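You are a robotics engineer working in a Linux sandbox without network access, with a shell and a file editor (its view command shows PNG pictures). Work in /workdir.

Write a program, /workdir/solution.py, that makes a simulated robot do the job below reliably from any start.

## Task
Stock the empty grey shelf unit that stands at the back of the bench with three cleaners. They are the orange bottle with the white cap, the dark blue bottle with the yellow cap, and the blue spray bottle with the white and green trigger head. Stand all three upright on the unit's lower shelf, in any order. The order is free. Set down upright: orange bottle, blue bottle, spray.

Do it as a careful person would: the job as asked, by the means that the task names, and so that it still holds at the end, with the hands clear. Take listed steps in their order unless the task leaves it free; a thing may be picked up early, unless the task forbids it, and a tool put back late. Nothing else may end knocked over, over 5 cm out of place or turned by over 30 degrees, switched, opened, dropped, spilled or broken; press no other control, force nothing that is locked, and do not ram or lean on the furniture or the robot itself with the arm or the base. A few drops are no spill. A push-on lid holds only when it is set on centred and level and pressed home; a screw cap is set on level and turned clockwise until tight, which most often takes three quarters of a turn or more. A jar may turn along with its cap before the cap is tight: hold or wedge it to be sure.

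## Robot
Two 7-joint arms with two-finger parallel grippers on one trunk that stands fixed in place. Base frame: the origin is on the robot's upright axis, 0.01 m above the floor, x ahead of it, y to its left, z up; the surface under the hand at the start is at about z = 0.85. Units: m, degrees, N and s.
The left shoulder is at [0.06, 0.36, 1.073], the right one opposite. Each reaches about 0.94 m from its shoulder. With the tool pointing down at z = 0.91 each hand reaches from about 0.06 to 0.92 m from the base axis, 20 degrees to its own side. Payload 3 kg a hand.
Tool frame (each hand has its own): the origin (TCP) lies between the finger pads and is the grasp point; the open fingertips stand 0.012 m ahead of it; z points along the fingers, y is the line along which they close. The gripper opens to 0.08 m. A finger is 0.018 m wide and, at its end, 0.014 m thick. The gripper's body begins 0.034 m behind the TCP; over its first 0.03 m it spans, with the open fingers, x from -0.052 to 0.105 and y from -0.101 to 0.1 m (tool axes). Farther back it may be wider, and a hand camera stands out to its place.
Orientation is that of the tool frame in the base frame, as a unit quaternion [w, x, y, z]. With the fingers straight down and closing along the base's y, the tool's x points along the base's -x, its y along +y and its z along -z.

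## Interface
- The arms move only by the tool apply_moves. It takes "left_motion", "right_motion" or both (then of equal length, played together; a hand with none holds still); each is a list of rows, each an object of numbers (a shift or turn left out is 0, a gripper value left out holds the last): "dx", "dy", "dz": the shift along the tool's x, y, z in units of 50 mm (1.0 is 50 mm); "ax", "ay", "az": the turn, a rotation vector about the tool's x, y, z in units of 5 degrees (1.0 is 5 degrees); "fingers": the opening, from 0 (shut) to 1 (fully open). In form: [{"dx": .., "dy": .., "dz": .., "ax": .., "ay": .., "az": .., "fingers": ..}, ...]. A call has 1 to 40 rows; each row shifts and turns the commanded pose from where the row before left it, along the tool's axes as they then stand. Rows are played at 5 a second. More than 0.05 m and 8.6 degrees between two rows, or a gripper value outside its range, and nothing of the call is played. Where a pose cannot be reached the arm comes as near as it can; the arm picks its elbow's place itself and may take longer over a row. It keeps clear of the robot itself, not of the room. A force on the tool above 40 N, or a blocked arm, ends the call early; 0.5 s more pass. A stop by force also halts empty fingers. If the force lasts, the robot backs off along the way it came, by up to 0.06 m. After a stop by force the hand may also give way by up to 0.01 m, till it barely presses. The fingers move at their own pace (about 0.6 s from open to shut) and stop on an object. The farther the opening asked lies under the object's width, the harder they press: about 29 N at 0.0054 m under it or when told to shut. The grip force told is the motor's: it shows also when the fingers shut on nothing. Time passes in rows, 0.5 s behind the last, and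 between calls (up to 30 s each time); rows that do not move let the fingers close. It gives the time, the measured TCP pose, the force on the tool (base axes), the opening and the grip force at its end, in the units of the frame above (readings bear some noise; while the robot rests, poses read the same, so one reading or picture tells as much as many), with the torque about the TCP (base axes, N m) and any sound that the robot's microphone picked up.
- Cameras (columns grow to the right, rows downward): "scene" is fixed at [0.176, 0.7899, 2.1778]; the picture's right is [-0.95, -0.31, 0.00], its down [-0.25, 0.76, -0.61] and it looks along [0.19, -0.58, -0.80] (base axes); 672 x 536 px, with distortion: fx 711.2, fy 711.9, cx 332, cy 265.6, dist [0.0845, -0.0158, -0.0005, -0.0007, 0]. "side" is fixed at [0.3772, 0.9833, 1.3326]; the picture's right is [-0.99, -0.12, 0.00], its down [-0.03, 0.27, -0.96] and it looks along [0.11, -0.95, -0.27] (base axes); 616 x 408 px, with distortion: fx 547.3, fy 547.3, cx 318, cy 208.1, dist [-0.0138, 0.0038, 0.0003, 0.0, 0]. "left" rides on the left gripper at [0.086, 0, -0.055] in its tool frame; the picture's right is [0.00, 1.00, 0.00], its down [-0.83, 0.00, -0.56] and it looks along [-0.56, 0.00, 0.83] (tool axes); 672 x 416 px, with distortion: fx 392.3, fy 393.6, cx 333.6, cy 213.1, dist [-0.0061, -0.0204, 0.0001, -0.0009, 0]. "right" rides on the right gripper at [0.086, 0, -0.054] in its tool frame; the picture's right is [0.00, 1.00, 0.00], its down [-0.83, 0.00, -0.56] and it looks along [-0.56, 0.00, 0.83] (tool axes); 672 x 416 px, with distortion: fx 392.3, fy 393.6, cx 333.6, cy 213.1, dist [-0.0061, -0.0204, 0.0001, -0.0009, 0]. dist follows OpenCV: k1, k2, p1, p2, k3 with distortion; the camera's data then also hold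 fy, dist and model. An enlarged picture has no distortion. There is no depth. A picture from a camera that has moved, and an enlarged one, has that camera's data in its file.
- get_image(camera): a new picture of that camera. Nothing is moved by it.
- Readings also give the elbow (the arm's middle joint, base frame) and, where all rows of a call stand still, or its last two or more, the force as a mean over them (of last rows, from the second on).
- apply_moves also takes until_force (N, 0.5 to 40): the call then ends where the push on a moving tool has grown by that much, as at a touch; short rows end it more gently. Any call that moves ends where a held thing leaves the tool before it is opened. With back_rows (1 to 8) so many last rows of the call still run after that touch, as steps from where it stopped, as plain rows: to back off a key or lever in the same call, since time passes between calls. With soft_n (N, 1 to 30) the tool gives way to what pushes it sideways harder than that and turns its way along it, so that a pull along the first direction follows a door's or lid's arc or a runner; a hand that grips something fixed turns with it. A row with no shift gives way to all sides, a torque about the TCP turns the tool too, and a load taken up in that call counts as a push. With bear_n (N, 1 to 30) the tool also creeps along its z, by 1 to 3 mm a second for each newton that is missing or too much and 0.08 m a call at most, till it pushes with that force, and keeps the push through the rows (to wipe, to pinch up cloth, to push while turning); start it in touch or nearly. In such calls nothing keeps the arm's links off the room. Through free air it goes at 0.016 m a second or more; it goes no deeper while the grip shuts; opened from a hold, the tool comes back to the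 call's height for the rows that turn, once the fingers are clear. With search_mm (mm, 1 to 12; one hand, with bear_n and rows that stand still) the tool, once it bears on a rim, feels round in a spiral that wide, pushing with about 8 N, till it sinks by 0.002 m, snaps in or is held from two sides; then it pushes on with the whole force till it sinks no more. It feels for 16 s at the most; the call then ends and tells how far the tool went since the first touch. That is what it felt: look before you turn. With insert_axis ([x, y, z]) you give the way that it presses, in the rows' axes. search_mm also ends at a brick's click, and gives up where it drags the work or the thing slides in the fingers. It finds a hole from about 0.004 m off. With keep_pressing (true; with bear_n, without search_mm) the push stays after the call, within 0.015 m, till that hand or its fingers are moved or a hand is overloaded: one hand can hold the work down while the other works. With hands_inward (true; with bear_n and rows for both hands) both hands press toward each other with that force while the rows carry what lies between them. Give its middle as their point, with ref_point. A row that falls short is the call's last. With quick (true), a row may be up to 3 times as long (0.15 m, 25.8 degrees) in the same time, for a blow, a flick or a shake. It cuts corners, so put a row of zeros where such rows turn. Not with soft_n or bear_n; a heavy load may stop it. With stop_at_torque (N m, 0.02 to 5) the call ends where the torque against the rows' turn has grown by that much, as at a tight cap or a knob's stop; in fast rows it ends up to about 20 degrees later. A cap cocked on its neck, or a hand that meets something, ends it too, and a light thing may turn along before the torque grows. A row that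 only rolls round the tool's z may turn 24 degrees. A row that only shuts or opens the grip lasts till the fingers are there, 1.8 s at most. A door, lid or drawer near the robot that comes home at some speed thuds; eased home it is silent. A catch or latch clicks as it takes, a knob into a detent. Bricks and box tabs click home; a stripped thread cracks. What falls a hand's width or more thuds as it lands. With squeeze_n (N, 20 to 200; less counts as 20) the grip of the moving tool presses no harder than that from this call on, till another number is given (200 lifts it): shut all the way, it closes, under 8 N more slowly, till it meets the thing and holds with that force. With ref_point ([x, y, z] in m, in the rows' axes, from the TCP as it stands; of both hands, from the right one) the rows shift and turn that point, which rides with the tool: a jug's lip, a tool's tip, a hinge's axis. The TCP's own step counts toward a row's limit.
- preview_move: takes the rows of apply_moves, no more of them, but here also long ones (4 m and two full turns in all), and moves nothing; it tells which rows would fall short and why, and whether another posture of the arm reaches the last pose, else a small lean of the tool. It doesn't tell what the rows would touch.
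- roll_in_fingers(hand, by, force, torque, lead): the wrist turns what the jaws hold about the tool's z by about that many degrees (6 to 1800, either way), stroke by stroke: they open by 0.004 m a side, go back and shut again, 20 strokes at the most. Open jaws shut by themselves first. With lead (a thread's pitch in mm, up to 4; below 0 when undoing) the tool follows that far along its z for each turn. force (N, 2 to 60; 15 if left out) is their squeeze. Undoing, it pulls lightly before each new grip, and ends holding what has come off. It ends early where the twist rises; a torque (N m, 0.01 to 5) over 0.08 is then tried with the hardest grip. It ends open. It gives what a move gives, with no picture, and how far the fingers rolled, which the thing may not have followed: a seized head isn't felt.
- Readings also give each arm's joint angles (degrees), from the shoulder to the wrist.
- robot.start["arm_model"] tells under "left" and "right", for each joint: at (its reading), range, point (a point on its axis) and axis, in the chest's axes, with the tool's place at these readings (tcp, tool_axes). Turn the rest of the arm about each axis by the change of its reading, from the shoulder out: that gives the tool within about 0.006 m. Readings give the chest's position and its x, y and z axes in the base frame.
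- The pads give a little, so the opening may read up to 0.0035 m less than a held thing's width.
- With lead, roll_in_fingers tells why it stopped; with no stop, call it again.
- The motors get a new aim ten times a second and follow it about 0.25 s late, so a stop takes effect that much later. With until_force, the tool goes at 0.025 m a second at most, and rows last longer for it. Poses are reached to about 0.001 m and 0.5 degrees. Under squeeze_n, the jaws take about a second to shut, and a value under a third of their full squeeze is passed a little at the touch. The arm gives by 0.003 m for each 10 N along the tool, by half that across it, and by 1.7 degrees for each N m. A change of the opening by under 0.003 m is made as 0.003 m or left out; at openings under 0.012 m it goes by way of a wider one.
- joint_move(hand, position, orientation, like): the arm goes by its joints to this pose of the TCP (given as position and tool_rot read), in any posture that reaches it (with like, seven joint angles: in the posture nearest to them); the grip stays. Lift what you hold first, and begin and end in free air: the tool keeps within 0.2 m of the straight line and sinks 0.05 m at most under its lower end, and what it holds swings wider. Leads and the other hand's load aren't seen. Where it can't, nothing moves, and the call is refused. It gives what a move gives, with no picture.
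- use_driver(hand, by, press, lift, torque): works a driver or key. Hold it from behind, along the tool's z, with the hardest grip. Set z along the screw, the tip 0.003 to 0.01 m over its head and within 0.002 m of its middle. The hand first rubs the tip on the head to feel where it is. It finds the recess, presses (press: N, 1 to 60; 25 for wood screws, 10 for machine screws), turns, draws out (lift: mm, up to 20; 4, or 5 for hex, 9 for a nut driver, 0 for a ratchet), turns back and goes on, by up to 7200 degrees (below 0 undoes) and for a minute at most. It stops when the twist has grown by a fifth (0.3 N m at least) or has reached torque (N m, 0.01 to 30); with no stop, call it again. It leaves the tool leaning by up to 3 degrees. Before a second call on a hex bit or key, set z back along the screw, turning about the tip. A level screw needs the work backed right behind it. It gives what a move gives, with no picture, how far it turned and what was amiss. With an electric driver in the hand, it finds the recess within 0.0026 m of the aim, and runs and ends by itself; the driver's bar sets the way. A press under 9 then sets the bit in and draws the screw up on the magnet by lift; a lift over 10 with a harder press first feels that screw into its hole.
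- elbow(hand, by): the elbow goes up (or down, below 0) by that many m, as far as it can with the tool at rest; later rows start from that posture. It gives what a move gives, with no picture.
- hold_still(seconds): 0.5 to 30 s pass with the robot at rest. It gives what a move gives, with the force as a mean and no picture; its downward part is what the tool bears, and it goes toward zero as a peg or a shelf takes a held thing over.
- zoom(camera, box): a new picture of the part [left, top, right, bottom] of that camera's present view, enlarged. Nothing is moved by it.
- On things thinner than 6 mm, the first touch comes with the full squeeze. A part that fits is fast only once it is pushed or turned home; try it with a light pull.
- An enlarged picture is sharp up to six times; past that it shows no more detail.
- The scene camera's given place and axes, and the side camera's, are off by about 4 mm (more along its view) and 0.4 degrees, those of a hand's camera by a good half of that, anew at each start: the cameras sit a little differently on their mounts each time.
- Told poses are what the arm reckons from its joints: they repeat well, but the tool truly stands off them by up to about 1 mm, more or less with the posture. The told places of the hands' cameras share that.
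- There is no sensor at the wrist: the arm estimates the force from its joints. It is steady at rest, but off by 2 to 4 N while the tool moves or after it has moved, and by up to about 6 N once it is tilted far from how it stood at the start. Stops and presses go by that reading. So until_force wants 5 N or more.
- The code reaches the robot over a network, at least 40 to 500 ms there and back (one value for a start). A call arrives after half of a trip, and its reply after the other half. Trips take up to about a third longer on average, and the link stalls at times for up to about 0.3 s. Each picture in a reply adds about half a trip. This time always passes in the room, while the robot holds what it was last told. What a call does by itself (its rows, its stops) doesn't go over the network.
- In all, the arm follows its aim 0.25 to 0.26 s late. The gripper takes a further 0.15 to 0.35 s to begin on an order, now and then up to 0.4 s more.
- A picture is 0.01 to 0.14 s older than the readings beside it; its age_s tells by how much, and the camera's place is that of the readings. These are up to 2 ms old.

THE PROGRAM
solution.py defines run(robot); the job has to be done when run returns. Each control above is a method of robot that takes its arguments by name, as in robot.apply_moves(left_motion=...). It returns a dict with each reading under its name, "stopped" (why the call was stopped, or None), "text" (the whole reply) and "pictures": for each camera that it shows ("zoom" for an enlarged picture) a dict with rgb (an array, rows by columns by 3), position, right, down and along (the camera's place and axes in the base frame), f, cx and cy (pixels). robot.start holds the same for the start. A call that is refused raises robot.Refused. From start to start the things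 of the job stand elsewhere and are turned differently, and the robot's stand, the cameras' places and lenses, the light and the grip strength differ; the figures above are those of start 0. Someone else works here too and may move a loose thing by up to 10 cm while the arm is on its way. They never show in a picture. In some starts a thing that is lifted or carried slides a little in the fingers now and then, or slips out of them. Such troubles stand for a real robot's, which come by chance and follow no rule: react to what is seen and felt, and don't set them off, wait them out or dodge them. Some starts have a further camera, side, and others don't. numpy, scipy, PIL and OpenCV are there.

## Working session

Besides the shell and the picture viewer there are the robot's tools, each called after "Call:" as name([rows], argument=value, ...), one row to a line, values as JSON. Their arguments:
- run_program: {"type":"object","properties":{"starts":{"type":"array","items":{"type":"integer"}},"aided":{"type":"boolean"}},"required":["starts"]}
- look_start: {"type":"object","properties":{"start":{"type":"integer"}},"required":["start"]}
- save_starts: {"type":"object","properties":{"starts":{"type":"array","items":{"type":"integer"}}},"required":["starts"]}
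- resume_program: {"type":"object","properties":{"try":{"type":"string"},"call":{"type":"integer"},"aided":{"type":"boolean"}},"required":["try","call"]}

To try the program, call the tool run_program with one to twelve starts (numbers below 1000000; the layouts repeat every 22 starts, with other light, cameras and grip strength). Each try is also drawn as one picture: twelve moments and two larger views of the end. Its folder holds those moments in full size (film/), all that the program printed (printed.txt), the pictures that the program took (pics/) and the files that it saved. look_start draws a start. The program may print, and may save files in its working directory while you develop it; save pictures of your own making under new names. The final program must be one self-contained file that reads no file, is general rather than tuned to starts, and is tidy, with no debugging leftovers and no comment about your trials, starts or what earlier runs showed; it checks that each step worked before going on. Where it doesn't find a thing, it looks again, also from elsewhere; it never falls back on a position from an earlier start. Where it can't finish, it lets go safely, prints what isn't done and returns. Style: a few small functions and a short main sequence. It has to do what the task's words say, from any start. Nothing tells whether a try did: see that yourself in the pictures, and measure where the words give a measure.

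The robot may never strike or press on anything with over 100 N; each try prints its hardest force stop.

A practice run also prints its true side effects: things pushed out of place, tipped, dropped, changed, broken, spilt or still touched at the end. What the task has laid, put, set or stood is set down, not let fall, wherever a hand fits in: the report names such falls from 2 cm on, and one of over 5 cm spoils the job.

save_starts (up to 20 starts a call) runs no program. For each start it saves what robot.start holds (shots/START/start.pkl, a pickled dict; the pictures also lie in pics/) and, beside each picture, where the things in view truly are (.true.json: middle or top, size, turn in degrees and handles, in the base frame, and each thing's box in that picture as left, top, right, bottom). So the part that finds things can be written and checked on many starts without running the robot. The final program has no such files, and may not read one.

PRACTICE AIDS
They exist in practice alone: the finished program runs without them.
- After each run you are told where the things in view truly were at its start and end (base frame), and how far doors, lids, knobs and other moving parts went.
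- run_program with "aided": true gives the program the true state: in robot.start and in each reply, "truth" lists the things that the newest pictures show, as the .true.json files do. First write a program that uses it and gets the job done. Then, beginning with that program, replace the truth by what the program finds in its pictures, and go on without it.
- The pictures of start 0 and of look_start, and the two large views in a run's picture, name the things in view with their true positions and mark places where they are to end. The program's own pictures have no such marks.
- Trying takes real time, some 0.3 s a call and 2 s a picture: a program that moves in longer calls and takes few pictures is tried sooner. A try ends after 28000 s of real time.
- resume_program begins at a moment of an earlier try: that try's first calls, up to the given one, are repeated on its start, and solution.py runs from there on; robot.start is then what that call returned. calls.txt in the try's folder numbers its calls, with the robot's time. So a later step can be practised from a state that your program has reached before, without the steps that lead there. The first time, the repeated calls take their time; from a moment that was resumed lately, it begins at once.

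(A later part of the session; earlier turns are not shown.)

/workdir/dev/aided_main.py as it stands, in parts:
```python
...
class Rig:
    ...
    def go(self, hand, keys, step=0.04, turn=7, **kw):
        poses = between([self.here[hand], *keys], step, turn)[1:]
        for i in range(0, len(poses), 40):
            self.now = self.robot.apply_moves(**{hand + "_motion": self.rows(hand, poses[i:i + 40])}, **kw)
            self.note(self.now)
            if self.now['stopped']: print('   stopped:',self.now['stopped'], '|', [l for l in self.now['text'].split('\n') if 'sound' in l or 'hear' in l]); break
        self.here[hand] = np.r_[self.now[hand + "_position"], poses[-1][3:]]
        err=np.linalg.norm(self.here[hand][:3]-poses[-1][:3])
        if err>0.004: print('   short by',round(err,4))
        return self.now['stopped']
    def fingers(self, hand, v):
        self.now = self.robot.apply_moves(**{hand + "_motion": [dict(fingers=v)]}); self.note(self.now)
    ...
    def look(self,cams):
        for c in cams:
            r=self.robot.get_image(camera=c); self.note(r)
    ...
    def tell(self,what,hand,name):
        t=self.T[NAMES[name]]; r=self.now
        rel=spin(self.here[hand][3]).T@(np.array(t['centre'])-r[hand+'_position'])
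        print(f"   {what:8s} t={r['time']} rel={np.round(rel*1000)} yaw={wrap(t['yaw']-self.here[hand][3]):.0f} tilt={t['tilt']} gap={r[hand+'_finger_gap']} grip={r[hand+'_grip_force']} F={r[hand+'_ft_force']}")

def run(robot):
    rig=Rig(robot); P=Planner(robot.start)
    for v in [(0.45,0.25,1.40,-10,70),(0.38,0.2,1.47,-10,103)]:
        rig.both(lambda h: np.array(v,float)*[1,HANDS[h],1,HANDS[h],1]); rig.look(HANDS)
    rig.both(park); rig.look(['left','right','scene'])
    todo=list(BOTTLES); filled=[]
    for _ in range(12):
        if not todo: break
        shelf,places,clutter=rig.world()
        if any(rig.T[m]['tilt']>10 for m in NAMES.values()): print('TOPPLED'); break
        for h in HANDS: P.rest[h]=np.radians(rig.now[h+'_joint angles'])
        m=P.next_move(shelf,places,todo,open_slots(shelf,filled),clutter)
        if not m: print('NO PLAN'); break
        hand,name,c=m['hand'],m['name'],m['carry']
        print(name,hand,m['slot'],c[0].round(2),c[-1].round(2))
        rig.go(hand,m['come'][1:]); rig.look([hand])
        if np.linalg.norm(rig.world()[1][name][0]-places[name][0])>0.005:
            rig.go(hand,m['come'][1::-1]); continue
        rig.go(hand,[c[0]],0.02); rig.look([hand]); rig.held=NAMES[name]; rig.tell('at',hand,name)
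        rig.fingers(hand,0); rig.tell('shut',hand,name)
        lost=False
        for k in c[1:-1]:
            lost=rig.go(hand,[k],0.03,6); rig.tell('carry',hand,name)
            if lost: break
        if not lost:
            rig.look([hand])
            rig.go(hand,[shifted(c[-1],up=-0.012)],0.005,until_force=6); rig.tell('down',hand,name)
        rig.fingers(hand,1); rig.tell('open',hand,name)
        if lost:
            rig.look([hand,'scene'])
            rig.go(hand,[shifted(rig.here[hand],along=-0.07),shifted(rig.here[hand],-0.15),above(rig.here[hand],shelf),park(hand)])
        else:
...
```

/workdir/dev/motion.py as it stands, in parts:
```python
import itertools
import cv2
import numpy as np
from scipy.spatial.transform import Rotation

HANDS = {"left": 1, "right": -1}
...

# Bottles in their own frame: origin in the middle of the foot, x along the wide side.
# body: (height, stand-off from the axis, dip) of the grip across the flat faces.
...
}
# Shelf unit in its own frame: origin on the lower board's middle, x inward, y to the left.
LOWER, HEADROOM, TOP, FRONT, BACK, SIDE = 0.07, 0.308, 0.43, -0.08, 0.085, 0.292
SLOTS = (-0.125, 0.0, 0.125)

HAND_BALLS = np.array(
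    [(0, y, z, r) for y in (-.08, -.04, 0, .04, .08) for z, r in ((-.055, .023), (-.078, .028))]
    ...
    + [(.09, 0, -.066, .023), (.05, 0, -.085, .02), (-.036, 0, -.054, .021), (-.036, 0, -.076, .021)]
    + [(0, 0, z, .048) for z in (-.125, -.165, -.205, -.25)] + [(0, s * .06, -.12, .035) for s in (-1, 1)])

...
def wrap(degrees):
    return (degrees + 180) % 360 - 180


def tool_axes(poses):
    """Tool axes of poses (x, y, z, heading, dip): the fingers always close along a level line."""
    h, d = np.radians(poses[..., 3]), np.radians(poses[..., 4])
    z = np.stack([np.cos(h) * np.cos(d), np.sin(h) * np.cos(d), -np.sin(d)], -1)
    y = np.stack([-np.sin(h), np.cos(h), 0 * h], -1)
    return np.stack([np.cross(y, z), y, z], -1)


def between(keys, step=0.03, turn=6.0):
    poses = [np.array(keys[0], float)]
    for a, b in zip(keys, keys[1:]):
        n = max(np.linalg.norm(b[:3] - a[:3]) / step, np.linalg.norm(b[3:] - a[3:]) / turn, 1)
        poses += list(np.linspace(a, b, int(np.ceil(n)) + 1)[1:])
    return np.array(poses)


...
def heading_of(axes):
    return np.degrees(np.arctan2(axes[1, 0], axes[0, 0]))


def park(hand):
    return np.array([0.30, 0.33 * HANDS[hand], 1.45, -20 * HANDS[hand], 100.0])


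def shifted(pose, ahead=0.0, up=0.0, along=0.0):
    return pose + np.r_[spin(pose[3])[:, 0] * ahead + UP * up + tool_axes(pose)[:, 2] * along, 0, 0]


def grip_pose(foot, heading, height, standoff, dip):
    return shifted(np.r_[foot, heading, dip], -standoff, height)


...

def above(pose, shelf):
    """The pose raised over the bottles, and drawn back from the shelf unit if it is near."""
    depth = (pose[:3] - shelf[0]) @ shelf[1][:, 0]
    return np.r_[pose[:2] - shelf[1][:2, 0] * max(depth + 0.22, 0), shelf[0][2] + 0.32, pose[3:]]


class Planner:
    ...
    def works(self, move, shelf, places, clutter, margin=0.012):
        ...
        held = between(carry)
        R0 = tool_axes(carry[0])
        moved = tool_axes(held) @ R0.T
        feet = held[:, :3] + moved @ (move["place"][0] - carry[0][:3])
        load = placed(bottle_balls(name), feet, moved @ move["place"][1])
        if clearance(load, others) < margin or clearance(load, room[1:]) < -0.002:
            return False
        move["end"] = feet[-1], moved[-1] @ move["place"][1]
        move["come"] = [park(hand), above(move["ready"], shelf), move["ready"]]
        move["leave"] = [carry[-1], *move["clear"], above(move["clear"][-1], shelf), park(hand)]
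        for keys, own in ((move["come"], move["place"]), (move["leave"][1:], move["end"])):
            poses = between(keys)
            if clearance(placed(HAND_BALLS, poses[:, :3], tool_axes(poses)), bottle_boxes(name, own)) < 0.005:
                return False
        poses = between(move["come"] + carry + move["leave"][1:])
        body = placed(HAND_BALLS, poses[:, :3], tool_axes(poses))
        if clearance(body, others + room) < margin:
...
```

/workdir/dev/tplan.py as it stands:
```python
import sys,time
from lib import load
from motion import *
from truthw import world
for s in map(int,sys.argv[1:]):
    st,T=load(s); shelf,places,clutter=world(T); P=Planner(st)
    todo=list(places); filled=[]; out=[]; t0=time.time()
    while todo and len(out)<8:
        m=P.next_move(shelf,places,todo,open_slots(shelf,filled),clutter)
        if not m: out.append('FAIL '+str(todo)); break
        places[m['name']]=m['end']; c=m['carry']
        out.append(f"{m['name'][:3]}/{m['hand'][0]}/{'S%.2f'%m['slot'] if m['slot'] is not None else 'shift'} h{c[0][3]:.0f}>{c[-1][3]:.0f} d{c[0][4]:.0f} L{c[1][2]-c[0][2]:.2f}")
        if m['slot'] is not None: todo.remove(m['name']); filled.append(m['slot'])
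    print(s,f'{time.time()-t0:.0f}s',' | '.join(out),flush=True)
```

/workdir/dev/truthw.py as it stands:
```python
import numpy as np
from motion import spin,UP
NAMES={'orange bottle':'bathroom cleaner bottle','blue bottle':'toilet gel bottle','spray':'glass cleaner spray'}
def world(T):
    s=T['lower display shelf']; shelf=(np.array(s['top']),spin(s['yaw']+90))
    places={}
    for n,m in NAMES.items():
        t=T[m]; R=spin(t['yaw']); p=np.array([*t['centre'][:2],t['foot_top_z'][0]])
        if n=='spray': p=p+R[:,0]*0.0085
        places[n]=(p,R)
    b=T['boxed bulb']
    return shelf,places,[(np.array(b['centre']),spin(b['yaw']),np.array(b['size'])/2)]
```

View /workdir/runs/007_start1/film.png

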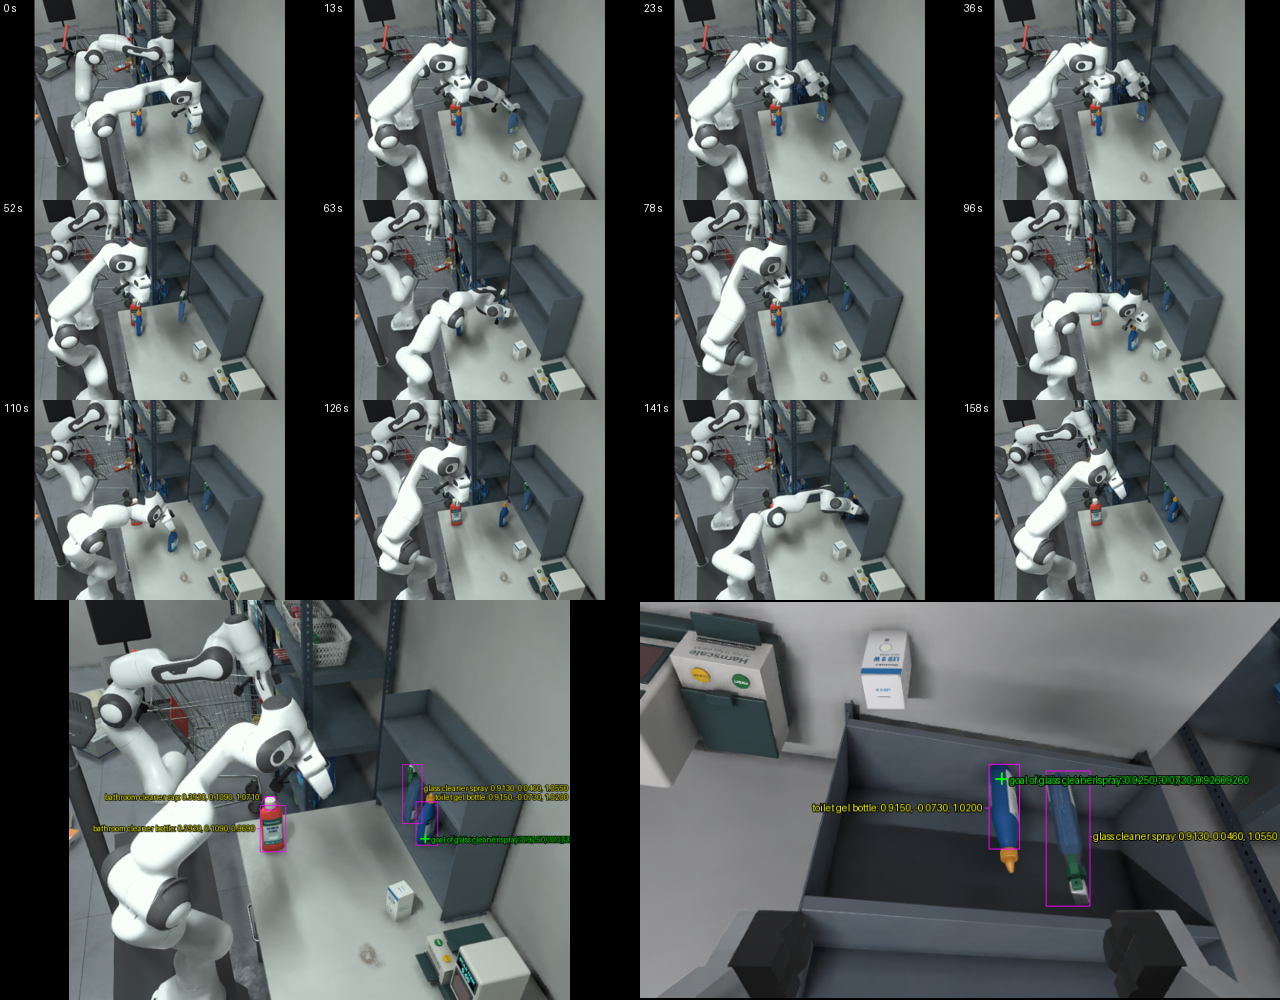

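```bash
cd /workdir/dev; python3 - <<'EOF'
s=open('motion.py').read()
a=s.index('# Bottles in their'); b=s.index('# Shelf unit in')
s=s[:a]+'''# A grip: height over the foot, stand-off from the axis, dip of the tool, headings against the bottle's wide
# side, width between the pads, and a penalty. Grips on the flat faces fit under the upper board.
Grip = namedtuple("Grip", "height standoff dip headings width penalty")
ALONG, ACROSS, ROUND = (0, 180), (70, 90, 110, 250, 270, 290), tuple(range(0, 360, 30))
BOTTLES = {
    "orange bottle": dict(
        boxes=[((0, 0, .099), (.044, .023, .099)), ((0, 0, .215), (.019, .019, .015))],
        faces=[Grip(.160, .019, 22, ALONG, .045, 0), Grip(.168, .020, 35, ALONG, .045, .1)],
        others=[Grip(.210, 0, 90, ROUND, .037, .1), Grip(.210, 0, 65, ROUND, .037, .2), Grip(.212, 0, 40, ROUND, .037, .4)]),
    "blue bottle": dict(
        boxes=[((0, 0, .07), (.04, .023, .07)), ((0, 0, .178), (.022, .016, .038))],
        faces=[Grip(.112, .013, 22, ALONG, .043, 0), Grip(.112, .020, 35, ALONG, .043, .1)],
        others=[Grip(.188, 0, 90, ROUND, .029, .2), Grip(.187, 0, 65, ROUND, .029, .2), Grip(.184, 0, 40, ROUND, .029, .3)]),
    "spray": dict(
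        boxes=[((0, 0, .095), (.042, .024, .095)), ((-.008, 0, .224), (.051, .016, .034))],
        faces=[Grip(.108, .016, 22, ALONG, .045, 0), Grip(.105, .023, 35, ALONG, .045, .1)],
        others=[Grip(.239, 0, 90, ALONG, .024, .1), Grip(.243, 0, 65, ALONG, .024, .2), Grip(.162, .004, 18, ACROSS, .042, .5)]),
}
'''+s[b:]
s=s.replace("import itertools\n","import itertools\nfrom collections import namedtuple\n\n")
s=s.replace("[(0, s * .06, -.12, .035) for s in (-1, 1)])","[(0, -.055, -.12, .035)])")
a=s.index('def grip_pose'); b=s.index('def above')
s=s[:a]+'''def grip_pose(foot, heading, grip):
    return shifted(np.r_[foot, heading, grip.dip], -grip.standoff, grip.height)


def backed_off(pose):
    return shifted(pose, along=-0.07) if pose[4] > 38 else shifted(pose, -0.07, 0.005)


def takes(place, hand, grip):
    for turn in grip.headings:
        heading = wrap(heading_of(place[1]) + turn + 45 * HANDS[hand]) - 45 * HANDS[hand]
        if -135 < heading * HANDS[hand] < 75:
            yield grip_pose(place[0], heading, grip), grip.penalty + 0.3 * abs(np.sin(np.radians(turn)))


def shelvings(name, place, shelf, slots, hands=HANDS):
    """Ways to take a standing bottle by its flat faces and set it on the lower board."""
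    out = np.r_[-shelf[1][:, 0], 0, 0]
    for hand, slot, slant, grip, (lift, risk) in itertools.product(
            hands, slots, (4, 14, 24, 34, 44), BOTTLES[name]["faces"], LIFTS[:2]):
        put = grip_pose(shelf[0] + shelf[1] @ (-0.01, slot, 0), heading_of(shelf[1]) - slant * HANDS[hand], grip)
        before = shifted(put, up=0.024) + 0.145 * out
        for take, penalty in takes(place, hand, grip):
            staged = np.r_[before[:2], take[2] + lift, take[3:]]
            cost = risk + penalty + np.linalg.norm(staged[:2] - take[:2]) + abs(put[3] - take[3]) / 400 + slant / 400
            yield dict(name=name, hand=hand, place=place, slot=slot, cost=cost, grip=grip,
                       carry=[take, shifted(take, up=lift), staged, before, shifted(put, up=0.024), put],
                       clear=[backed_off(put), backed_off(put) + 0.08 * out])


def shifts(name, place, goal):
    """Ways to set a standing bottle down elsewhere on the bench."""
    turn = wrap(heading_of(goal[1]) - heading_of(place[1]))
    for hand, grip, (lift, risk) in itertools.product(HANDS, BOTTLES[name]["faces"] + BOTTLES[name]["others"], LIFTS):
        for take, penalty in takes(place, hand, grip):
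            put = grip_pose(goal[0], take[3] + turn, grip)
            if -135 < put[3] * HANDS[hand] < 75:
                yield dict(name=name, hand=hand, place=place, slot=None, cost=risk + penalty + abs(turn) / 600, grip=grip,
                           carry=[take, shifted(take, up=lift), shifted(put, up=lift), put], clear=[backed_off(put)])


'''+s[b:]
s=s.replace("SLOTS = (-0.125, 0.0, 0.125)\n","SLOTS = (-0.125, 0.0, 0.125)\nLIFTS = ((0.03, 0), (0.15, 1.5), (0.29, 3))\n")
s=s.replace('''[park(hand), above(move["ready"], shelf), move["ready"]]''','''[park(hand), above(backed_off(carry[0]), shelf), backed_off(carry[0])]''')
open('motion.py','w').write(s)

t=open('aided_main.py').read()
t=t.replace("        for h in HANDS: P.rest[h]=np.radians(rig.now[h+'_joint angles'])\n","")
t=t.replace("        rig.go(hand,m['come'][1:]); rig.look([hand])","        rig.home(hand,P); rig.go(hand,m['come'][1:]); rig.look([hand])")
t=t.replace("    def fingers(","""    def home(self,hand,P):
        if np.abs(np.degrees(P.rest[hand])-self.now[hand+'_joint angles']).max()>3:
            self.now=self.robot.joint_move(hand=hand,position=park(hand)[:3].tolist(),orientation=Rotation.from_matrix(tool_axes(park(hand))).as_quat(scalar_first=True).tolist(),like=np.degrees(P.rest[hand]).tolist())
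            print('   homed',np.round(np.degrees(P.rest[hand])-self.now[hand+'_joint angles']))
    def fingers(""")
t=t.replace("""        for k in c[1:-1]:
            lost=rig.go(hand,[k],0.03,6); rig.tell('carry',hand,name)
""","""        for k in between(c[:-1],0.1,25)[1:]:
            lost=rig.go(hand,[k],0.02,5); rig.tell('carry',hand,name)
""")
t=t.replace("def run(robot):","LOG=open('log.txt','w')\nimport builtins\ndef print(*a): builtins.print(*a,file=LOG,flush=True)\ndef run(robot):")
t=t.replace("if self.now['stopped']: print(","if self.now['stopped'] and 'as much as was asked' in self.now['stopped']: break\n            if self.now['stopped']: print(").replace("if err>0.004:","if err>0.004 and not kw:")
open('aided_main.py','w').write(t)
EOF
cat motion.py aided_main.py > ../solution.py; export OMP_NUM_THREADS=1 OPENBLAS_NUM_THREADS=1; (timeout 560 python3 tplan.py $(seq 0 10) > o1.txt 2>&1 &  timeout 560 python3 tplan.py $(seq 11 21) > o2.txt 2>&1; wait); cat o1.txt o2.txt | sed 's/ L0.03//g; s/shift//g' | cut -c1-200
```

```text
0 1s spr/r/S0.00 h1>3 d22 | ora/l/S0.12 h33>-5 d35 | blu/l/ h-118>-86 d40 | blu/r/S-0.12 h34>23 d35
1 3s spr/r/ h10>53 d65 | spr/r/S0.12 h53>32 d35 | blu/r/ h67>33 d65 | blu/r/S0.00 h33>32 d22 | ora/r/ h-4>33 d90 | ora/r/S-0.12 h33>2 d35
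2 3s ora/r/S0.00 h102>31 d22 | spr/l/ h-25>-38 d65 | spr/l/S0.12 h-38>-27 d22 | blu/r/ h95>32 d90 | blu/r/S-0.12 h32>21 d35
3 2s spr/l/ h-30>41 d65 | spr/r/S0.00 h41>50 d35 | ora/l/ h-102>-29 d35 | ora/l/S0.12 h-29>-18 d35 | blu/r/ h-29>41 d90 | blu/r/S-0.12 h41>30 d35
4 7s FAIL ['orange bottle', 'blue bottle', 'spray']
5 3s spr/l/ h-40>49 d65 | spr/r/S0.00 h49>38 d22 | blu/l/S0.12 h-20>-10 d35 | ora/r/ h107>29 d65 | ora/r/S-0.12 h29>18 d35
6 3s ora/l/ h-84>-52 d65 | ora/l/S0.00 h-52>-31 d22 | spr/r/ h-22>38 d65 | spr/r/S-0.12 h38>27 d35 | blu/l/ h-123>-52 d22 | blu/l/S0.12 h-52>-21 d35
7 3s spr/r/ h93>34 d90 | spr/r/S0.00 h34>33 d35 | ora/l/ h-92>-36 d65 | ora/r/S0.12 h-36>3 d22 | blu/r/ h11>54 d90 | blu/r/S-0.12 h54>13 d35
8 2s spr/r/ h5>36 d65 | spr/r/S0.00 h36>35 d35 | blu/r/ h104>36 d35 | blu/r/S-0.12 h36>25 d22 | ora/r/S0.12 h-6>5 d22
9 1s spr/l/ h-33>-33 d90 | spr/l/S0.00 h-33>-32 d35 | ora/r/S-0.12 h76>26 d35 | blu/l/ h-84>-63 d40 | blu/l/S0.12 h-33>-12 d35
10 7s FAIL ['orange bottle', 'blue bottle', 'spray']
11 9s blu/l/ h-24>35 d35 | blu/r/S-0.12 h35>24 d35 | FAIL ['orange bottle', 'spray']
12 3s spr/l/S0.00 h-83>-42 d35 | blu/r/ h96>37 d35 | blu/r/S-0.12 h37>26 d22 | ora/r/ h128>127 d90 | ora/l/S0.12 h-53>-12 d35
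13 2s spr/r/ h32>39 d65 | spr/r/S0.00 h39>38 d22 | ora/r/ h19>-31 d22 | ora/l/S0.12 h-31>-20 d35 | blu/r/ h-37>39 d90 | blu/r/S-0.12 h39>18 d35
14 5s spr/r/ h-51>-52 d90 | spr/l/S-0.12 h-52>-41 d22 | ora/l/ h22>-52 d90 | ora/l/S0.00 h-52>-31 d22 | blu/l/ h-134>-22 d40 | blu/l/S0.12 h-52>-21 d35
15 1s ora/l/S0.00 h35>-2 d22 | spr/l/ h-112>-53 d22 | spr/l/S0.12 h-53>-22 d22 | blu/r/S-0.12 h-73>6 d35
16 2s ora/l/S0.00 h36>1 d22 | spr/l/ h-114>-50 d22 | spr/l/S0.12 h-50>-19 d35 | blu/r/ h57>40 d90 | blu/r/S-0.12 h40>19 d22
17 5s spr/l/ h-48>-130 d90 | spr/r/S0.00 h50>29 d22 | ora/l/ h-30>-40 d65 | ora/l/S0.12 h-40>-19 d22 | blu/r/S-0.12 h-61>-1 d22 L0.15
18 4s spr/l/S0.00 h-120>-37 d35 | blu/l/ h-133>-38 d35 | blu/l/S0.12 h-38>-27 d35 | ora/l/ h-44>-128 d90 | ora/r/S-0.12 h52>1 d35
19 3s spr/r/ h5>-51 d90 | spr/l/S0.00 h-51>-30 d35 | ora/l/S0.12 h30>0 d22 | blu/r/ h4>59 d90 | blu/r/S-0.12 h59>18 d22
20 4s spr/r/ h-11>-48 d90 | spr/l/S0.00 h-48>-37 d35 | blu/l/ h-44>42 d65 | blu/r/S-0.12 h42>21 d35 | ora/l/ h-59>-48 d90 | ora/l/S0.12 h-48>-17 d35
21 2s spr/l/ h-36>-28 d65 | spr/l/S-0.12 h-28>-27 d35 | ora/l/ h-37>-48 d90 | ora/l/S0.00 h-48>-37 d22 | blu/l/ h-25>-58 d65 | blu/l/S0.12 h-28>-17 d35
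```

Call:
run_program(starts=[0,2,3,5,6,7,8,9,12,13,14,15], aided=true)

```text
start 0: the program ran to its end; ended at 145 s after 83 calls; force stops 0; side effects: none; picture: runs/008_start0/film.png
truly, at the start (base frame, m): bathroom cleaner bottle middle [0.37, 0.163, 0.963], turned 33.0 degrees; lower display shelf top [0.886, 0.024, 0.92], turned -91.0 degrees; toilet gel bottle middle [0.271, -0.296, 0.944], turned 2.0 degrees; glass cleaner spray middle [0.422, -0.036, 0.979], turned 1.0 degrees; bathroom cleaner cap middle [0.37, 0.163, 1.065], turned 33.0 degrees; front glass spray trigger middle [0.39, -0.036, 1.063], turned to -0.0 degrees (shut 0.0, open 20.0); toilet gel cap middle [0.271, -0.296, 1.045], turned 2.0 degrees; boxed bulb middle [0.67, -0.284, 0.908], turned -79.0 degrees; print key middle [0.715, -0.425, 0.952], slid to -0.0 (shut 0.0, open 0.002)
truly, at the end (base frame, m): bathroom cleaner bottle middle [0.858, 0.152, 1.033], turned -4.0 degrees; lower display shelf top [0.886, 0.024, 0.92], turned -91.0 degrees; toilet gel bottle middle [0.872, -0.101, 1.014], turned 23.0 degrees; glass cleaner spray middle [0.865, 0.024, 1.049], turned 3.0 degrees
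truly, parts that move: front glass spray trigger turns from 0 (shut) to 20 (open) degrees: -0 at the start, -0 to -0 on the way, -0 at the end; print key slides from 0 (shut) to 2 (open) mm: -0 at the start, -0 to -0 on the way, -0 at the end; left bench drawer slides from 0 (shut) to 330 (open) mm: 0 at the start, 0 to 0 on the way, 0 at the end; clear key slides from 0 (shut) to 2 (open) mm: -0 at the start, -0 to -0 on the way, -0 at the end; labeller roll lid turns from 0 (shut) to 105 (open) degrees: -0 at the start, -0 to -0 on the way, -0 at the end

start 2: the program ran to its end; ended at 173 s after 96 calls; force stops 0; side effects: none; picture: runs/008_start2/film.png
truly, at the start (base frame, m): bathroom cleaner bottle middle [0.419, 0.129, 0.978], turned -78.0 degrees; lower display shelf top [0.904, -0.024, 0.935], turned -93.0 degrees; toilet gel bottle middle [0.295, -0.283, 0.959], turned 95.0 degrees; glass cleaner spray middle [0.664, 0.121, 0.994], turned 155.0 degrees; bathroom cleaner cap middle [0.419, 0.129, 1.079], turned -78.0 degrees; front glass spray trigger middle [0.693, 0.108, 1.078], turned to -0.0 degrees (shut 0.0, open 20.0); boxed bulb middle [0.692, -0.282, 0.922], turned -81.0 degrees; toilet gel cap middle [0.295, -0.283, 1.06], turned 95.0 degrees; print key middle [0.717, -0.465, 0.967], slid to -0.0 (shut 0.0, open 0.002); clear key middle [0.714, -0.52, 0.967], slid to -0.0 (shut 0.0, open 0.002)
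truly, at the end (base frame, m): bathroom cleaner bottle middle [0.894, -0.024, 1.048], turned -149.0 degrees; lower display shelf top [0.904, -0.024, 0.935], turned -93.0 degrees; toilet gel bottle middle [0.888, -0.149, 1.029], turned 21.0 degrees; glass cleaner spray middle [0.908, 0.098, 1.064], turned 153.0 degrees
truly, parts that move: front glass spray trigger turns from 0 (shut) to 20 (open) degrees: -0 at the start, -0 to -0 on the way, -0 at the end; print key slides from 0 (shut) to 2 (open) mm: -0 at the start, -0 to -0 on the way, -0 at the end; clear key slides from 0 (shut) to 2 (open) mm: -0 at the start, -0 to -0 on the way, -0 at the end; left bench drawer slides from 0 (shut) to 330 (open) mm: 0 at the start, 0 to 0 on the way, 0 at the end; labeller roll lid turns from 0 (shut) to 105 (open) degrees: -0 at the start, -0 to -0 on the way, -0 at the end

start 3: the program ran to its end; ended at 73 s after 50 calls; force stops 0; side effects: glass spray tipped; picture: runs/008_start3/film.png
truly, at the start (base frame, m): bathroom cleaner bottle middle [0.405, 0.084, 0.982], turned -102.0 degrees; lower display shelf top [0.906, 0.038, 0.939], turned -84.0 degrees; toilet gel bottle middle [0.364, -0.179, 0.963], turned 151.0 degrees; glass cleaner spray middle [0.696, -0.076, 0.998], turned -30.0 degrees; front glass spray trigger middle [0.669, -0.06, 1.082], turned to -0.0 degrees (shut 0.0, open 20.0); bathroom cleaner cap middle [0.405, 0.084, 1.083], turned -102.0 degrees; boxed bulb middle [0.736, -0.245, 0.926], turned -72.0 degrees; toilet gel cap middle [0.364, -0.179, 1.064], turned 151.0 degrees; print key middle [0.791, -0.428, 0.971], slid to -0.0 (shut 0.0, open 0.002); clear key middle [0.797, -0.482, 0.971], slid to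 -0.0 (shut 0.0, open 0.002); labeller roll lid middle [0.88, -0.448, 0.975], turned to -0.0 degrees (shut 0.0, open 105.0)
truly, at the end (base frame, m): bathroom cleaner bottle middle [0.405, 0.084, 0.982], turned -102.0 degrees; lower display shelf top [0.906, 0.038, 0.939], turned -84.0 degrees; toilet gel bottle middle [0.364, -0.179, 0.963], turned 151.0 degrees; glass cleaner spray middle [0.783, 0.018, 0.931], turned 134.0 degrees; toilet gel cap middle [0.364, -0.179, 1.064], turned 151.0 degrees; bathroom cleaner cap middle [0.405, 0.084, 1.083], turned -102.0 degrees
truly, parts that move: front glass spray trigger turns from 0 (shut) to 20 (open) degrees: -0 at the start, -0 to -0 on the way, -0 at the end; print key slides from 0 (shut) to 2 (open) mm: -0 at the start, -0 to -0 on the way, -0 at the end; clear key slides from 0 (shut) to 2 (open) mm: -0 at the start, -0 to -0 on the way, -0 at the end; labeller roll lid turns from 0 (shut) to 105 (open) degrees: -0 at the start, -0 to -0 on the way, -0 at the end; left bench drawer slides from 0 (shut) to 330 (open) mm: 0 at the start, 0 to 0 on the way, 0 at the end

start 5: the program ran to its end; ended at 151 s after 96 calls; force stops 0; side effects: none; picture: runs/008_start5/film.png
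truly, at the start (base frame, m): bathroom cleaner bottle middle [0.411, 0.234, 0.981], turned -73.0 degrees; lower display shelf top [0.92, 0.02, 0.938], turned -96.0 degrees; toilet gel bottle middle [0.583, -0.23, 0.962], turned 160.0 degrees; glass cleaner spray middle [0.77, 0.011, 0.997], turned 140.0 degrees; bathroom cleaner cap middle [0.411, 0.234, 1.083], turned -73.0 degrees; toilet gel cap middle [0.583, -0.23, 1.063], turned 160.0 degrees; front glass spray trigger middle [0.794, -0.009, 1.082], turned to -0.0 degrees (shut 0.0, open 20.0); boxed bulb middle [0.692, -0.241, 0.926], turned -84.0 degrees; print key middle [0.708, -0.411, 0.97], slid to -0.0 (shut 0.0, open 0.002); clear key middle [0.703, -0.465, 0.97], slid to -0.0 (shut 0.0, open 0.002); labeller roll lid middle [0.791, -0.45, 0.974], turned to -0.0 degrees (shut 0.0, open 105.0)
truly, at the end (base frame, m): bathroom cleaner bottle middle [0.896, -0.103, 1.051], turned -162.0 degrees; lower display shelf top [0.92, 0.02, 0.938], turned -96.0 degrees; toilet gel bottle middle [0.921, 0.146, 1.032], turned 170.0 degrees; glass cleaner spray middle [0.917, 0.025, 1.067], turned -141.0 degrees
truly, parts that move: front glass spray trigger turns from 0 (shut) to 20 (open) degrees: -0 at the start, -0 to -0 on the way, -0 at the end; print key slides from 0 (shut) to 2 (open) mm: -0 at the start, -0 to -0 on the way, -0 at the end; clear key slides from 0 (shut) to 2 (open) mm: -0 at the start, -0 to -0 on the way, -0 at the end; labeller roll lid turns from 0 (shut) to 105 (open) degrees: -0 at the start, -0 to -0 on the way, -0 at the end; left bench drawer slides from 0 (shut) to 330 (open) mm: 0 at the start, 0 to 0 on the way, 0 at the end

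start 6: the program ran to its end; ended at 174 s after 119 calls; force stops 0; side effects: none; picture: runs/008_start6/film.png
truly, at the start (base frame, m): bathroom cleaner bottle middle [0.42, 0.105, 0.965], turned 96.0 degrees; lower display shelf top [0.905, 0.011, 0.922], turned -87.0 degrees; toilet gel bottle middle [0.341, 0.024, 0.946], turned 57.0 degrees; glass cleaner spray middle [0.54, -0.272, 0.981], turned 158.0 degrees; front glass spray trigger middle [0.569, -0.284, 1.066], turned to -0.0 degrees (shut 0.0, open 20.0); bathroom cleaner cap middle [0.42, 0.105, 1.067], turned 96.0 degrees; boxed bulb middle [0.719, -0.262, 0.91], turned -75.0 degrees; toilet gel cap middle [0.341, 0.024, 1.047], turned 57.0 degrees; print key middle [0.763, -0.447, 0.954], slid to -0.0 (shut 0.0, open 0.002); clear key middle [0.766, -0.502, 0.954], slid to -0.0 (shut 0.0, open 0.002); labeller roll lid middle [0.851, -0.472, 0.958], turned to -0.0 degrees (shut 0.0, open 105.0); price labeller middle [0.816, -0.534, 0.96], turned -87.0 degrees
truly, at the end (base frame, m): bathroom cleaner bottle middle [0.894, 0.012, 1.035], turned 149.0 degrees; lower display shelf top [0.905, 0.011, 0.922], turned -87.0 degrees; toilet gel bottle middle [0.888, 0.136, 1.016], turned 159.0 degrees; glass cleaner spray middle [0.91, -0.112, 1.051], turned -154.0 degrees
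truly, parts that move: front glass spray trigger turns from 0 (shut) to 20 (open) degrees: -0 at the start, -0 to -0 on the way, -0 at the end; print key slides from 0 (shut) to 2 (open) mm: -0 at the start, -0 to -0 on the way, -0 at the end; clear key slides from 0 (shut) to 2 (open) mm: -0 at the start, -0 to -0 on the way, -0 at the end; labeller roll lid turns from 0 (shut) to 105 (open) degrees: -0 at the start, -0 to -0 on the way, -0 at the end; left bench drawer slides from 0 (shut) to 330 (open) mm: 0 at the start, 0 to 0 on the way, 0 at the end

start 7: the program ran to its end; ended at 166 s after 110 calls; force stops 0; side effects: none; picture: runs/008_start7/film.png
truly, at the start (base frame, m): bathroom cleaner bottle middle [0.379, 0.094, 0.969], turned 88.0 degrees; lower display shelf top [0.871, -0.041, 0.926], turned -91.0 degrees; toilet gel bottle middle [0.272, -0.012, 0.95], turned -169.0 degrees; glass cleaner spray middle [0.579, -0.112, 0.985], turned -87.0 degrees; front glass spray trigger middle [0.578, -0.08, 1.07], turned to -0.0 degrees (shut 0.0, open 20.0); bathroom cleaner cap middle [0.379, 0.094, 1.071], turned 88.0 degrees; boxed bulb middle [0.688, -0.349, 0.914], turned -79.0 degrees; print key middle [0.699, -0.489, 0.958], slid to -0.0 (shut 0.0, open 0.002); toilet gel cap middle [0.272, -0.012, 1.051], turned -169.0 degrees; clear key middle [0.698, -0.544, 0.958], slid to -0.0 (shut 0.0, open 0.002); labeller roll lid middle [0.785, -0.52, 0.962], turned to -0.0 degrees (shut 0.0, open 105.0)
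truly, at the end (base frame, m): bathroom cleaner bottle middle [0.863, 0.083, 1.039], turned -177.0 degrees; lower display shelf top [0.871, -0.041, 0.926], turned -91.0 degrees; toilet gel bottle middle [0.859, -0.167, 1.02], turned -167.0 degrees; glass cleaner spray middle [0.868, -0.037, 1.055], turned -148.0 degrees
truly, parts that move: front glass spray trigger turns from 0 (shut) to 20 (open) degrees: -0 at the start, -0 to -0 on the way, -0 at the end; print key slides from 0 (shut) to 2 (open) mm: -0 at the start, -0 to -0 on the way, -0 at the end; clear key slides from 0 (shut) to 2 (open) mm: -0 at the start, -0 to -0 on the way, -0 at the end; labeller roll lid turns from 0 (shut) to 105 (open) degrees: -0 at the start, -0 to -0 on the way, -0 at the end; left bench drawer slides from 0 (shut) to 330 (open) mm: 0 at the start, 0 to 0 on the way, 0 at the end

start 8: the program ran to its end; ended at 52 s after 39 calls; force stops 0; side effects: glass spray tipped; glass spray was dropped, not set down; picture: runs/008_start8/film.png
truly, at the start (base frame, m): bathroom cleaner bottle middle [0.371, 0.136, 0.976], turned 174.0 degrees; lower display shelf top [0.891, -0.006, 0.933], turned -89.0 degrees; toilet gel bottle middle [0.347, -0.073, 0.957], turned -76.0 degrees; glass cleaner spray middle [0.658, -0.2, 0.992], turned 5.0 degrees; front glass spray trigger middle [0.627, -0.202, 1.076], turned to -0.0 degrees (shut 0.0, open 20.0); bathroom cleaner cap middle [0.371, 0.136, 1.078], turned 174.0 degrees; toilet gel cap middle [0.347, -0.073, 1.058], turned -76.0 degrees; print key middle [0.731, -0.458, 0.965], slid to -0.0 (shut 0.0, open 0.002); boxed bulb middle [0.723, -0.318, 0.921], turned -77.0 degrees; clear key middle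 [0.732, -0.513, 0.965], slid to -0.0 (shut 0.0, open 0.002); labeller roll lid middle [0.818, -0.487, 0.969], turned to -0.0 degrees (shut 0.0, open 105.0)
truly, at the end (base frame, m): bathroom cleaner bottle middle [0.371, 0.136, 0.976], turned 174.0 degrees; lower display shelf top [0.891, -0.006, 0.933], turned -89.0 degrees; toilet gel bottle middle [0.347, -0.073, 0.957], turned -76.0 degrees; glass cleaner spray middle [0.758, -0.009, 0.926], turned 120.0 degrees; bathroom cleaner cap middle [0.371, 0.136, 1.078], turned 174.0 degrees; toilet gel cap middle [0.347, -0.073, 1.058], turned -76.0 degrees
truly, parts that move: front glass spray trigger turns from 0 (shut) to 20 (open) degrees: -0 at the start, -0 to -0 on the way, -0 at the end; print key slides from 0 (shut) to 2 (open) mm: -0 at the start, -0 to -0 on the way, -0 at the end; clear key slides from 0 (shut) to 2 (open) mm: -0 at the start, -0 to -0 on the way, -0 at the end; labeller roll lid turns from 0 (shut) to 105 (open) degrees: -0 at the start, -0 to -0 on the way, -0 at the end; left bench drawer slides from 0 (shut) to 330 (open) mm: 0 at the start, 0 to 0 on the way, 0 at the end

start 9: the program ran to its end; ended at 136 s after 94 calls; force stops 0; side effects: none; picture: runs/008_start9/film.png
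truly, at the start (base frame, m): bathroom cleaner bottle middle [0.343, 0.186, 0.981], turned -104.0 degrees; lower display shelf top [0.878, 0.05, 0.938], turned -88.0 degrees; toilet gel bottle middle [0.266, -0.23, 0.962], turned 126.0 degrees; glass cleaner spray middle [0.632, 0.089, 0.997], turned -33.0 degrees; front glass spray trigger middle [0.605, 0.106, 1.082], turned to -0.0 degrees (shut 0.0, open 20.0); bathroom cleaner cap middle [0.343, 0.186, 1.083], turned -104.0 degrees; boxed bulb middle [0.689, -0.222, 0.926], turned -76.0 degrees; print key middle [0.73, -0.406, 0.97], slid to -0.0 (shut 0.0, open 0.002); toilet gel cap middle [0.266, -0.23, 1.063], turned 126.0 degrees; clear key middle [0.732, -0.461, 0.97], slid to -0.0 (shut 0.0, open 0.002); labeller roll lid middle [0.817, -0.433, 0.974], turned to -0.0 degrees (shut 0.0, open 105.0)
truly, at the end (base frame, m): bathroom cleaner bottle middle [0.871, -0.076, 1.051], turned -155.0 degrees; lower display shelf top [0.878, 0.05, 0.938], turned -88.0 degrees; toilet gel bottle middle [0.865, 0.176, 1.032], turned 168.0 degrees; glass cleaner spray middle [0.863, 0.054, 1.067], turned -33.0 degrees
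truly, parts that move: front glass spray trigger turns from 0 (shut) to 20 (open) degrees: -0 at the start, -0 to -0 on the way, -0 at the end; print key slides from 0 (shut) to 2 (open) mm: -0 at the start, -0 to -0 on the way, -0 at the end; clear key slides from 0 (shut) to 2 (open) mm: -0 at the start, -0 to -0 on the way, -0 at the end; labeller roll lid turns from 0 (shut) to 105 (open) degrees: -0 at the start, -0 to -0 on the way, -0 at the end; left bench drawer slides from 0 (shut) to 330 (open) mm: 0 at the start, 0 to 0 on the way, 0 at the end

start 12: the program ran to its end; ended at 168 s after 94 calls; force stops 0; side effects: none; picture: runs/008_start12/film.png
truly, at the start (base frame, m): bathroom cleaner bottle middle [0.35, 0.097, 0.969], turned 128.0 degrees; lower display shelf top [0.878, -0.027, 0.926], turned -88.0 degrees; toilet gel bottle middle [0.455, -0.025, 0.95], turned 96.0 degrees; glass cleaner spray middle [0.585, 0.019, 0.985], turned -83.0 degrees; front glass spray trigger middle [0.582, 0.05, 1.07], turned to -0.0 degrees (shut 0.0, open 20.0); bathroom cleaner cap middle [0.35, 0.097, 1.071], turned 128.0 degrees; boxed bulb middle [0.687, -0.303, 0.914], turned -76.0 degrees; toilet gel cap middle [0.455, -0.025, 1.051], turned 96.0 degrees; print key middle [0.727, -0.482, 0.958], slid to -0.0 (shut 0.0, open 0.002); clear key middle [0.729, -0.537, 0.958], slid to -0.0 (shut 0.0, open 0.002); labeller roll lid middle [0.814, -0.51, 0.962], turned to -0.0 degrees (shut 0.0, open 105.0); price labeller middle [0.778, -0.571, 0.964], turned -88.0 degrees
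truly, at the end (base frame, m): bathroom cleaner bottle middle [0.863, 0.098, 1.039], turned 168.0 degrees; lower display shelf top [0.878, -0.027, 0.926], turned -88.0 degrees; toilet gel bottle middle [0.872, -0.152, 1.02], turned 27.0 degrees; glass cleaner spray middle [0.863, -0.022, 1.055], turned -42.0 degrees
truly, parts that move: front glass spray trigger turns from 0 (shut) to 20 (open) degrees: -0 at the start, -0 to -0 on the way, -0 at the end; print key slides from 0 (shut) to 2 (open) mm: -0 at the start, -0 to -0 on the way, -0 at the end; clear key slides from 0 (shut) to 2 (open) mm: -0 at the start, -0 to -0 on the way, -0 at the end; labeller roll lid turns from 0 (shut) to 105 (open) degrees: -0 at the start, -0 to -0 on the way, -0 at the end; left bench drawer slides from 0 (shut) to 330 (open) mm: 0 at the start, 0 to 0 on the way, 0 at the end

start 13: the program ran to its end; ended at 155 s after 106 calls; force stops 0; side effects: none; picture: runs/008_start13/film.png
truly, at the start (base frame, m): bathroom cleaner bottle middle [0.412, 0.151, 0.975], turned 19.0 degrees; lower display shelf top [0.906, 0.007, 0.932], turned -86.0 degrees; toilet gel bottle middle [0.498, -0.385, 0.956], turned -37.0 degrees; glass cleaner spray middle [0.666, -0.183, 0.991], turned -148.0 degrees; toilet gel cap middle [0.498, -0.385, 1.057], turned -37.0 degrees; bathroom cleaner cap middle [0.412, 0.151, 1.076], turned 19.0 degrees; front glass spray trigger middle [0.692, -0.166, 1.075], turned to -0.0 degrees (shut 0.0, open 20.0); boxed bulb middle [0.687, -0.32, 0.919], turned -74.0 degrees; print key middle [0.773, -0.454, 0.964], slid to -0.0 (shut 0.0, open 0.002); clear key middle [0.777, -0.509, 0.964], slid to -0.0 (shut 0.0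, open 0.002); labeller roll lid middle [0.861, -0.478, 0.968], turned to -0.0 degrees (shut 0.0, open 105.0)
truly, at the end (base frame, m): bathroom cleaner bottle middle [0.887, 0.133, 1.045], turned -20.0 degrees; lower display shelf top [0.906, 0.007, 0.932], turned -86.0 degrees; toilet gel bottle middle [0.904, -0.119, 1.026], turned 18.0 degrees; glass cleaner spray middle [0.902, 0.012, 1.061], turned -142.0 degrees
truly, parts that move: front glass spray trigger turns from 0 (shut) to 20 (open) degrees: -0 at the start, -0 to -0 on the way, -0 at the end; print key slides from 0 (shut) to 2 (open) mm: -0 at the start, -0 to -0 on the way, -0 at the end; clear key slides from 0 (shut) to 2 (open) mm: -0 at the start, -0 to -0 on the way, -0 at the end; labeller roll lid turns from 0 (shut) to 105 (open) degrees: -0 at the start, -0 to -0 on the way, -0 at the end; left bench drawer slides from 0 (shut) to 330 (open) mm: 0 at the start, 0 to 0 on the way, 0 at the end

start 14: the program ran to its end; ended at 200 s after 122 calls; force stops 0; side effects: none; picture: runs/008_start14/film.png
truly, at the start (base frame, m): bathroom cleaner bottle middle [0.327, 0.183, 0.964], turned 22.0 degrees; lower display shelf top [0.857, 0.085, 0.921], turned -87.0 degrees; toilet gel bottle middle [0.259, -0.276, 0.945], turned -164.0 degrees; glass cleaner spray middle [0.338, 0.016, 0.98], turned -51.0 degrees; bathroom cleaner cap middle [0.327, 0.183, 1.065], turned 22.0 degrees; front glass spray trigger middle [0.318, 0.041, 1.064], turned to -0.0 degrees (shut 0.0, open 20.0); print key middle [0.717, -0.374, 0.953], slid to -0.0 (shut 0.0, open 0.002); boxed bulb middle [0.644, -0.238, 0.908], turned -75.0 degrees; clear key middle [0.72,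 -0.429, 0.953], slid to -0.0 (shut 0.0, open 0.002); labeller roll lid middle [0.805, -0.399, 0.957], turned to -0.0 degrees (shut 0.0, open 105.0); toilet gel cap middle [0.259, -0.276, 1.046], turned -164.0 degrees; price labeller middle [0.77, -0.461, 0.958], turned -87.0 degrees
truly, at the end (base frame, m): bathroom cleaner bottle middle [0.847, 0.086, 1.034], turned -31.0 degrees; lower display shelf top [0.857, 0.085, 0.921], turned -87.0 degrees; toilet gel bottle middle [0.837, 0.211, 1.015], turned -21.0 degrees; glass cleaner spray middle [0.847, -0.036, 1.05], turned -41.0 degrees
truly, parts that move: front glass spray trigger turns from 0 (shut) to 20 (open) degrees: -0 at the start, -0 to -0 on the way, -0 at the end; print key slides from 0 (shut) to 2 (open) mm: -0 at the start, -0 to -0 on the way, -0 at the end; clear key slides from 0 (shut) to 2 (open) mm: -0 at the start, -0 to -0 on the way, -0 at the end; labeller roll lid turns from 0 (shut) to 105 (open) degrees: -0 at the start, -0 to -0 on the way, -0 at the end; left bench drawer slides from 0 (shut) to 330 (open) mm: 0 at the start, 0 to 0 on the way, 0 at the end

start 15: the program ran to its end; ended at 148 s after 89 calls; force stops 0; side effects: none; picture: runs/008_start15/film.png
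truly, at the start (base frame, m): bathroom cleaner bottle middle [0.365, 0.117, 0.975], turned 35.0 degrees; lower display shelf top [0.911, -0.004, 0.932], turned -88.0 degrees; toilet gel bottle middle [0.299, -0.245, 0.956], turned -73.0 degrees; glass cleaner spray middle [0.464, -0.245, 0.991], turned 68.0 degrees; bathroom cleaner cap middle [0.365, 0.117, 1.077], turned 35.0 degrees; front glass spray trigger middle [0.452, -0.274, 1.076], turned to -0.0 degrees (shut 0.0, open 20.0); toilet gel cap middle [0.299, -0.245, 1.057], turned -73.0 degrees; boxed bulb middle [0.722, -0.282, 0.92], turned -76.0 degrees
truly, at the end (base frame, m): bathroom cleaner bottle middle [0.902, -0.004, 1.045], turned -2.0 degrees; lower display shelf top [0.911, -0.004, 0.932], turned -88.0 degrees; toilet gel bottle middle [0.907, -0.13, 1.026], turned 6.0 degrees; glass cleaner spray middle [0.904, 0.116, 1.061], turned 158.0 degrees
truly, parts that move: front glass spray trigger turns from 0 (shut) to 20 (open) degrees: -0 at the start, -0 to -0 on the way, -0 at the end; left bench drawer slides from 0 (shut) to 330 (open) mm: 0 at the start, 0 to 0 on the way, 0 at the end; print key slides from 0 (shut) to 2 (open) mm: -0 at the start, -0 to -0 on the way, -0 at the end; clear key slides from 0 (shut) to 2 (open) mm: -0 at the start, -0 to -0 on the way, -0 at the end; labeller roll lid turns from 0 (shut) to 105 (open) degrees: -0 at the start, -0 to -0 on the way, -0 at the end
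```

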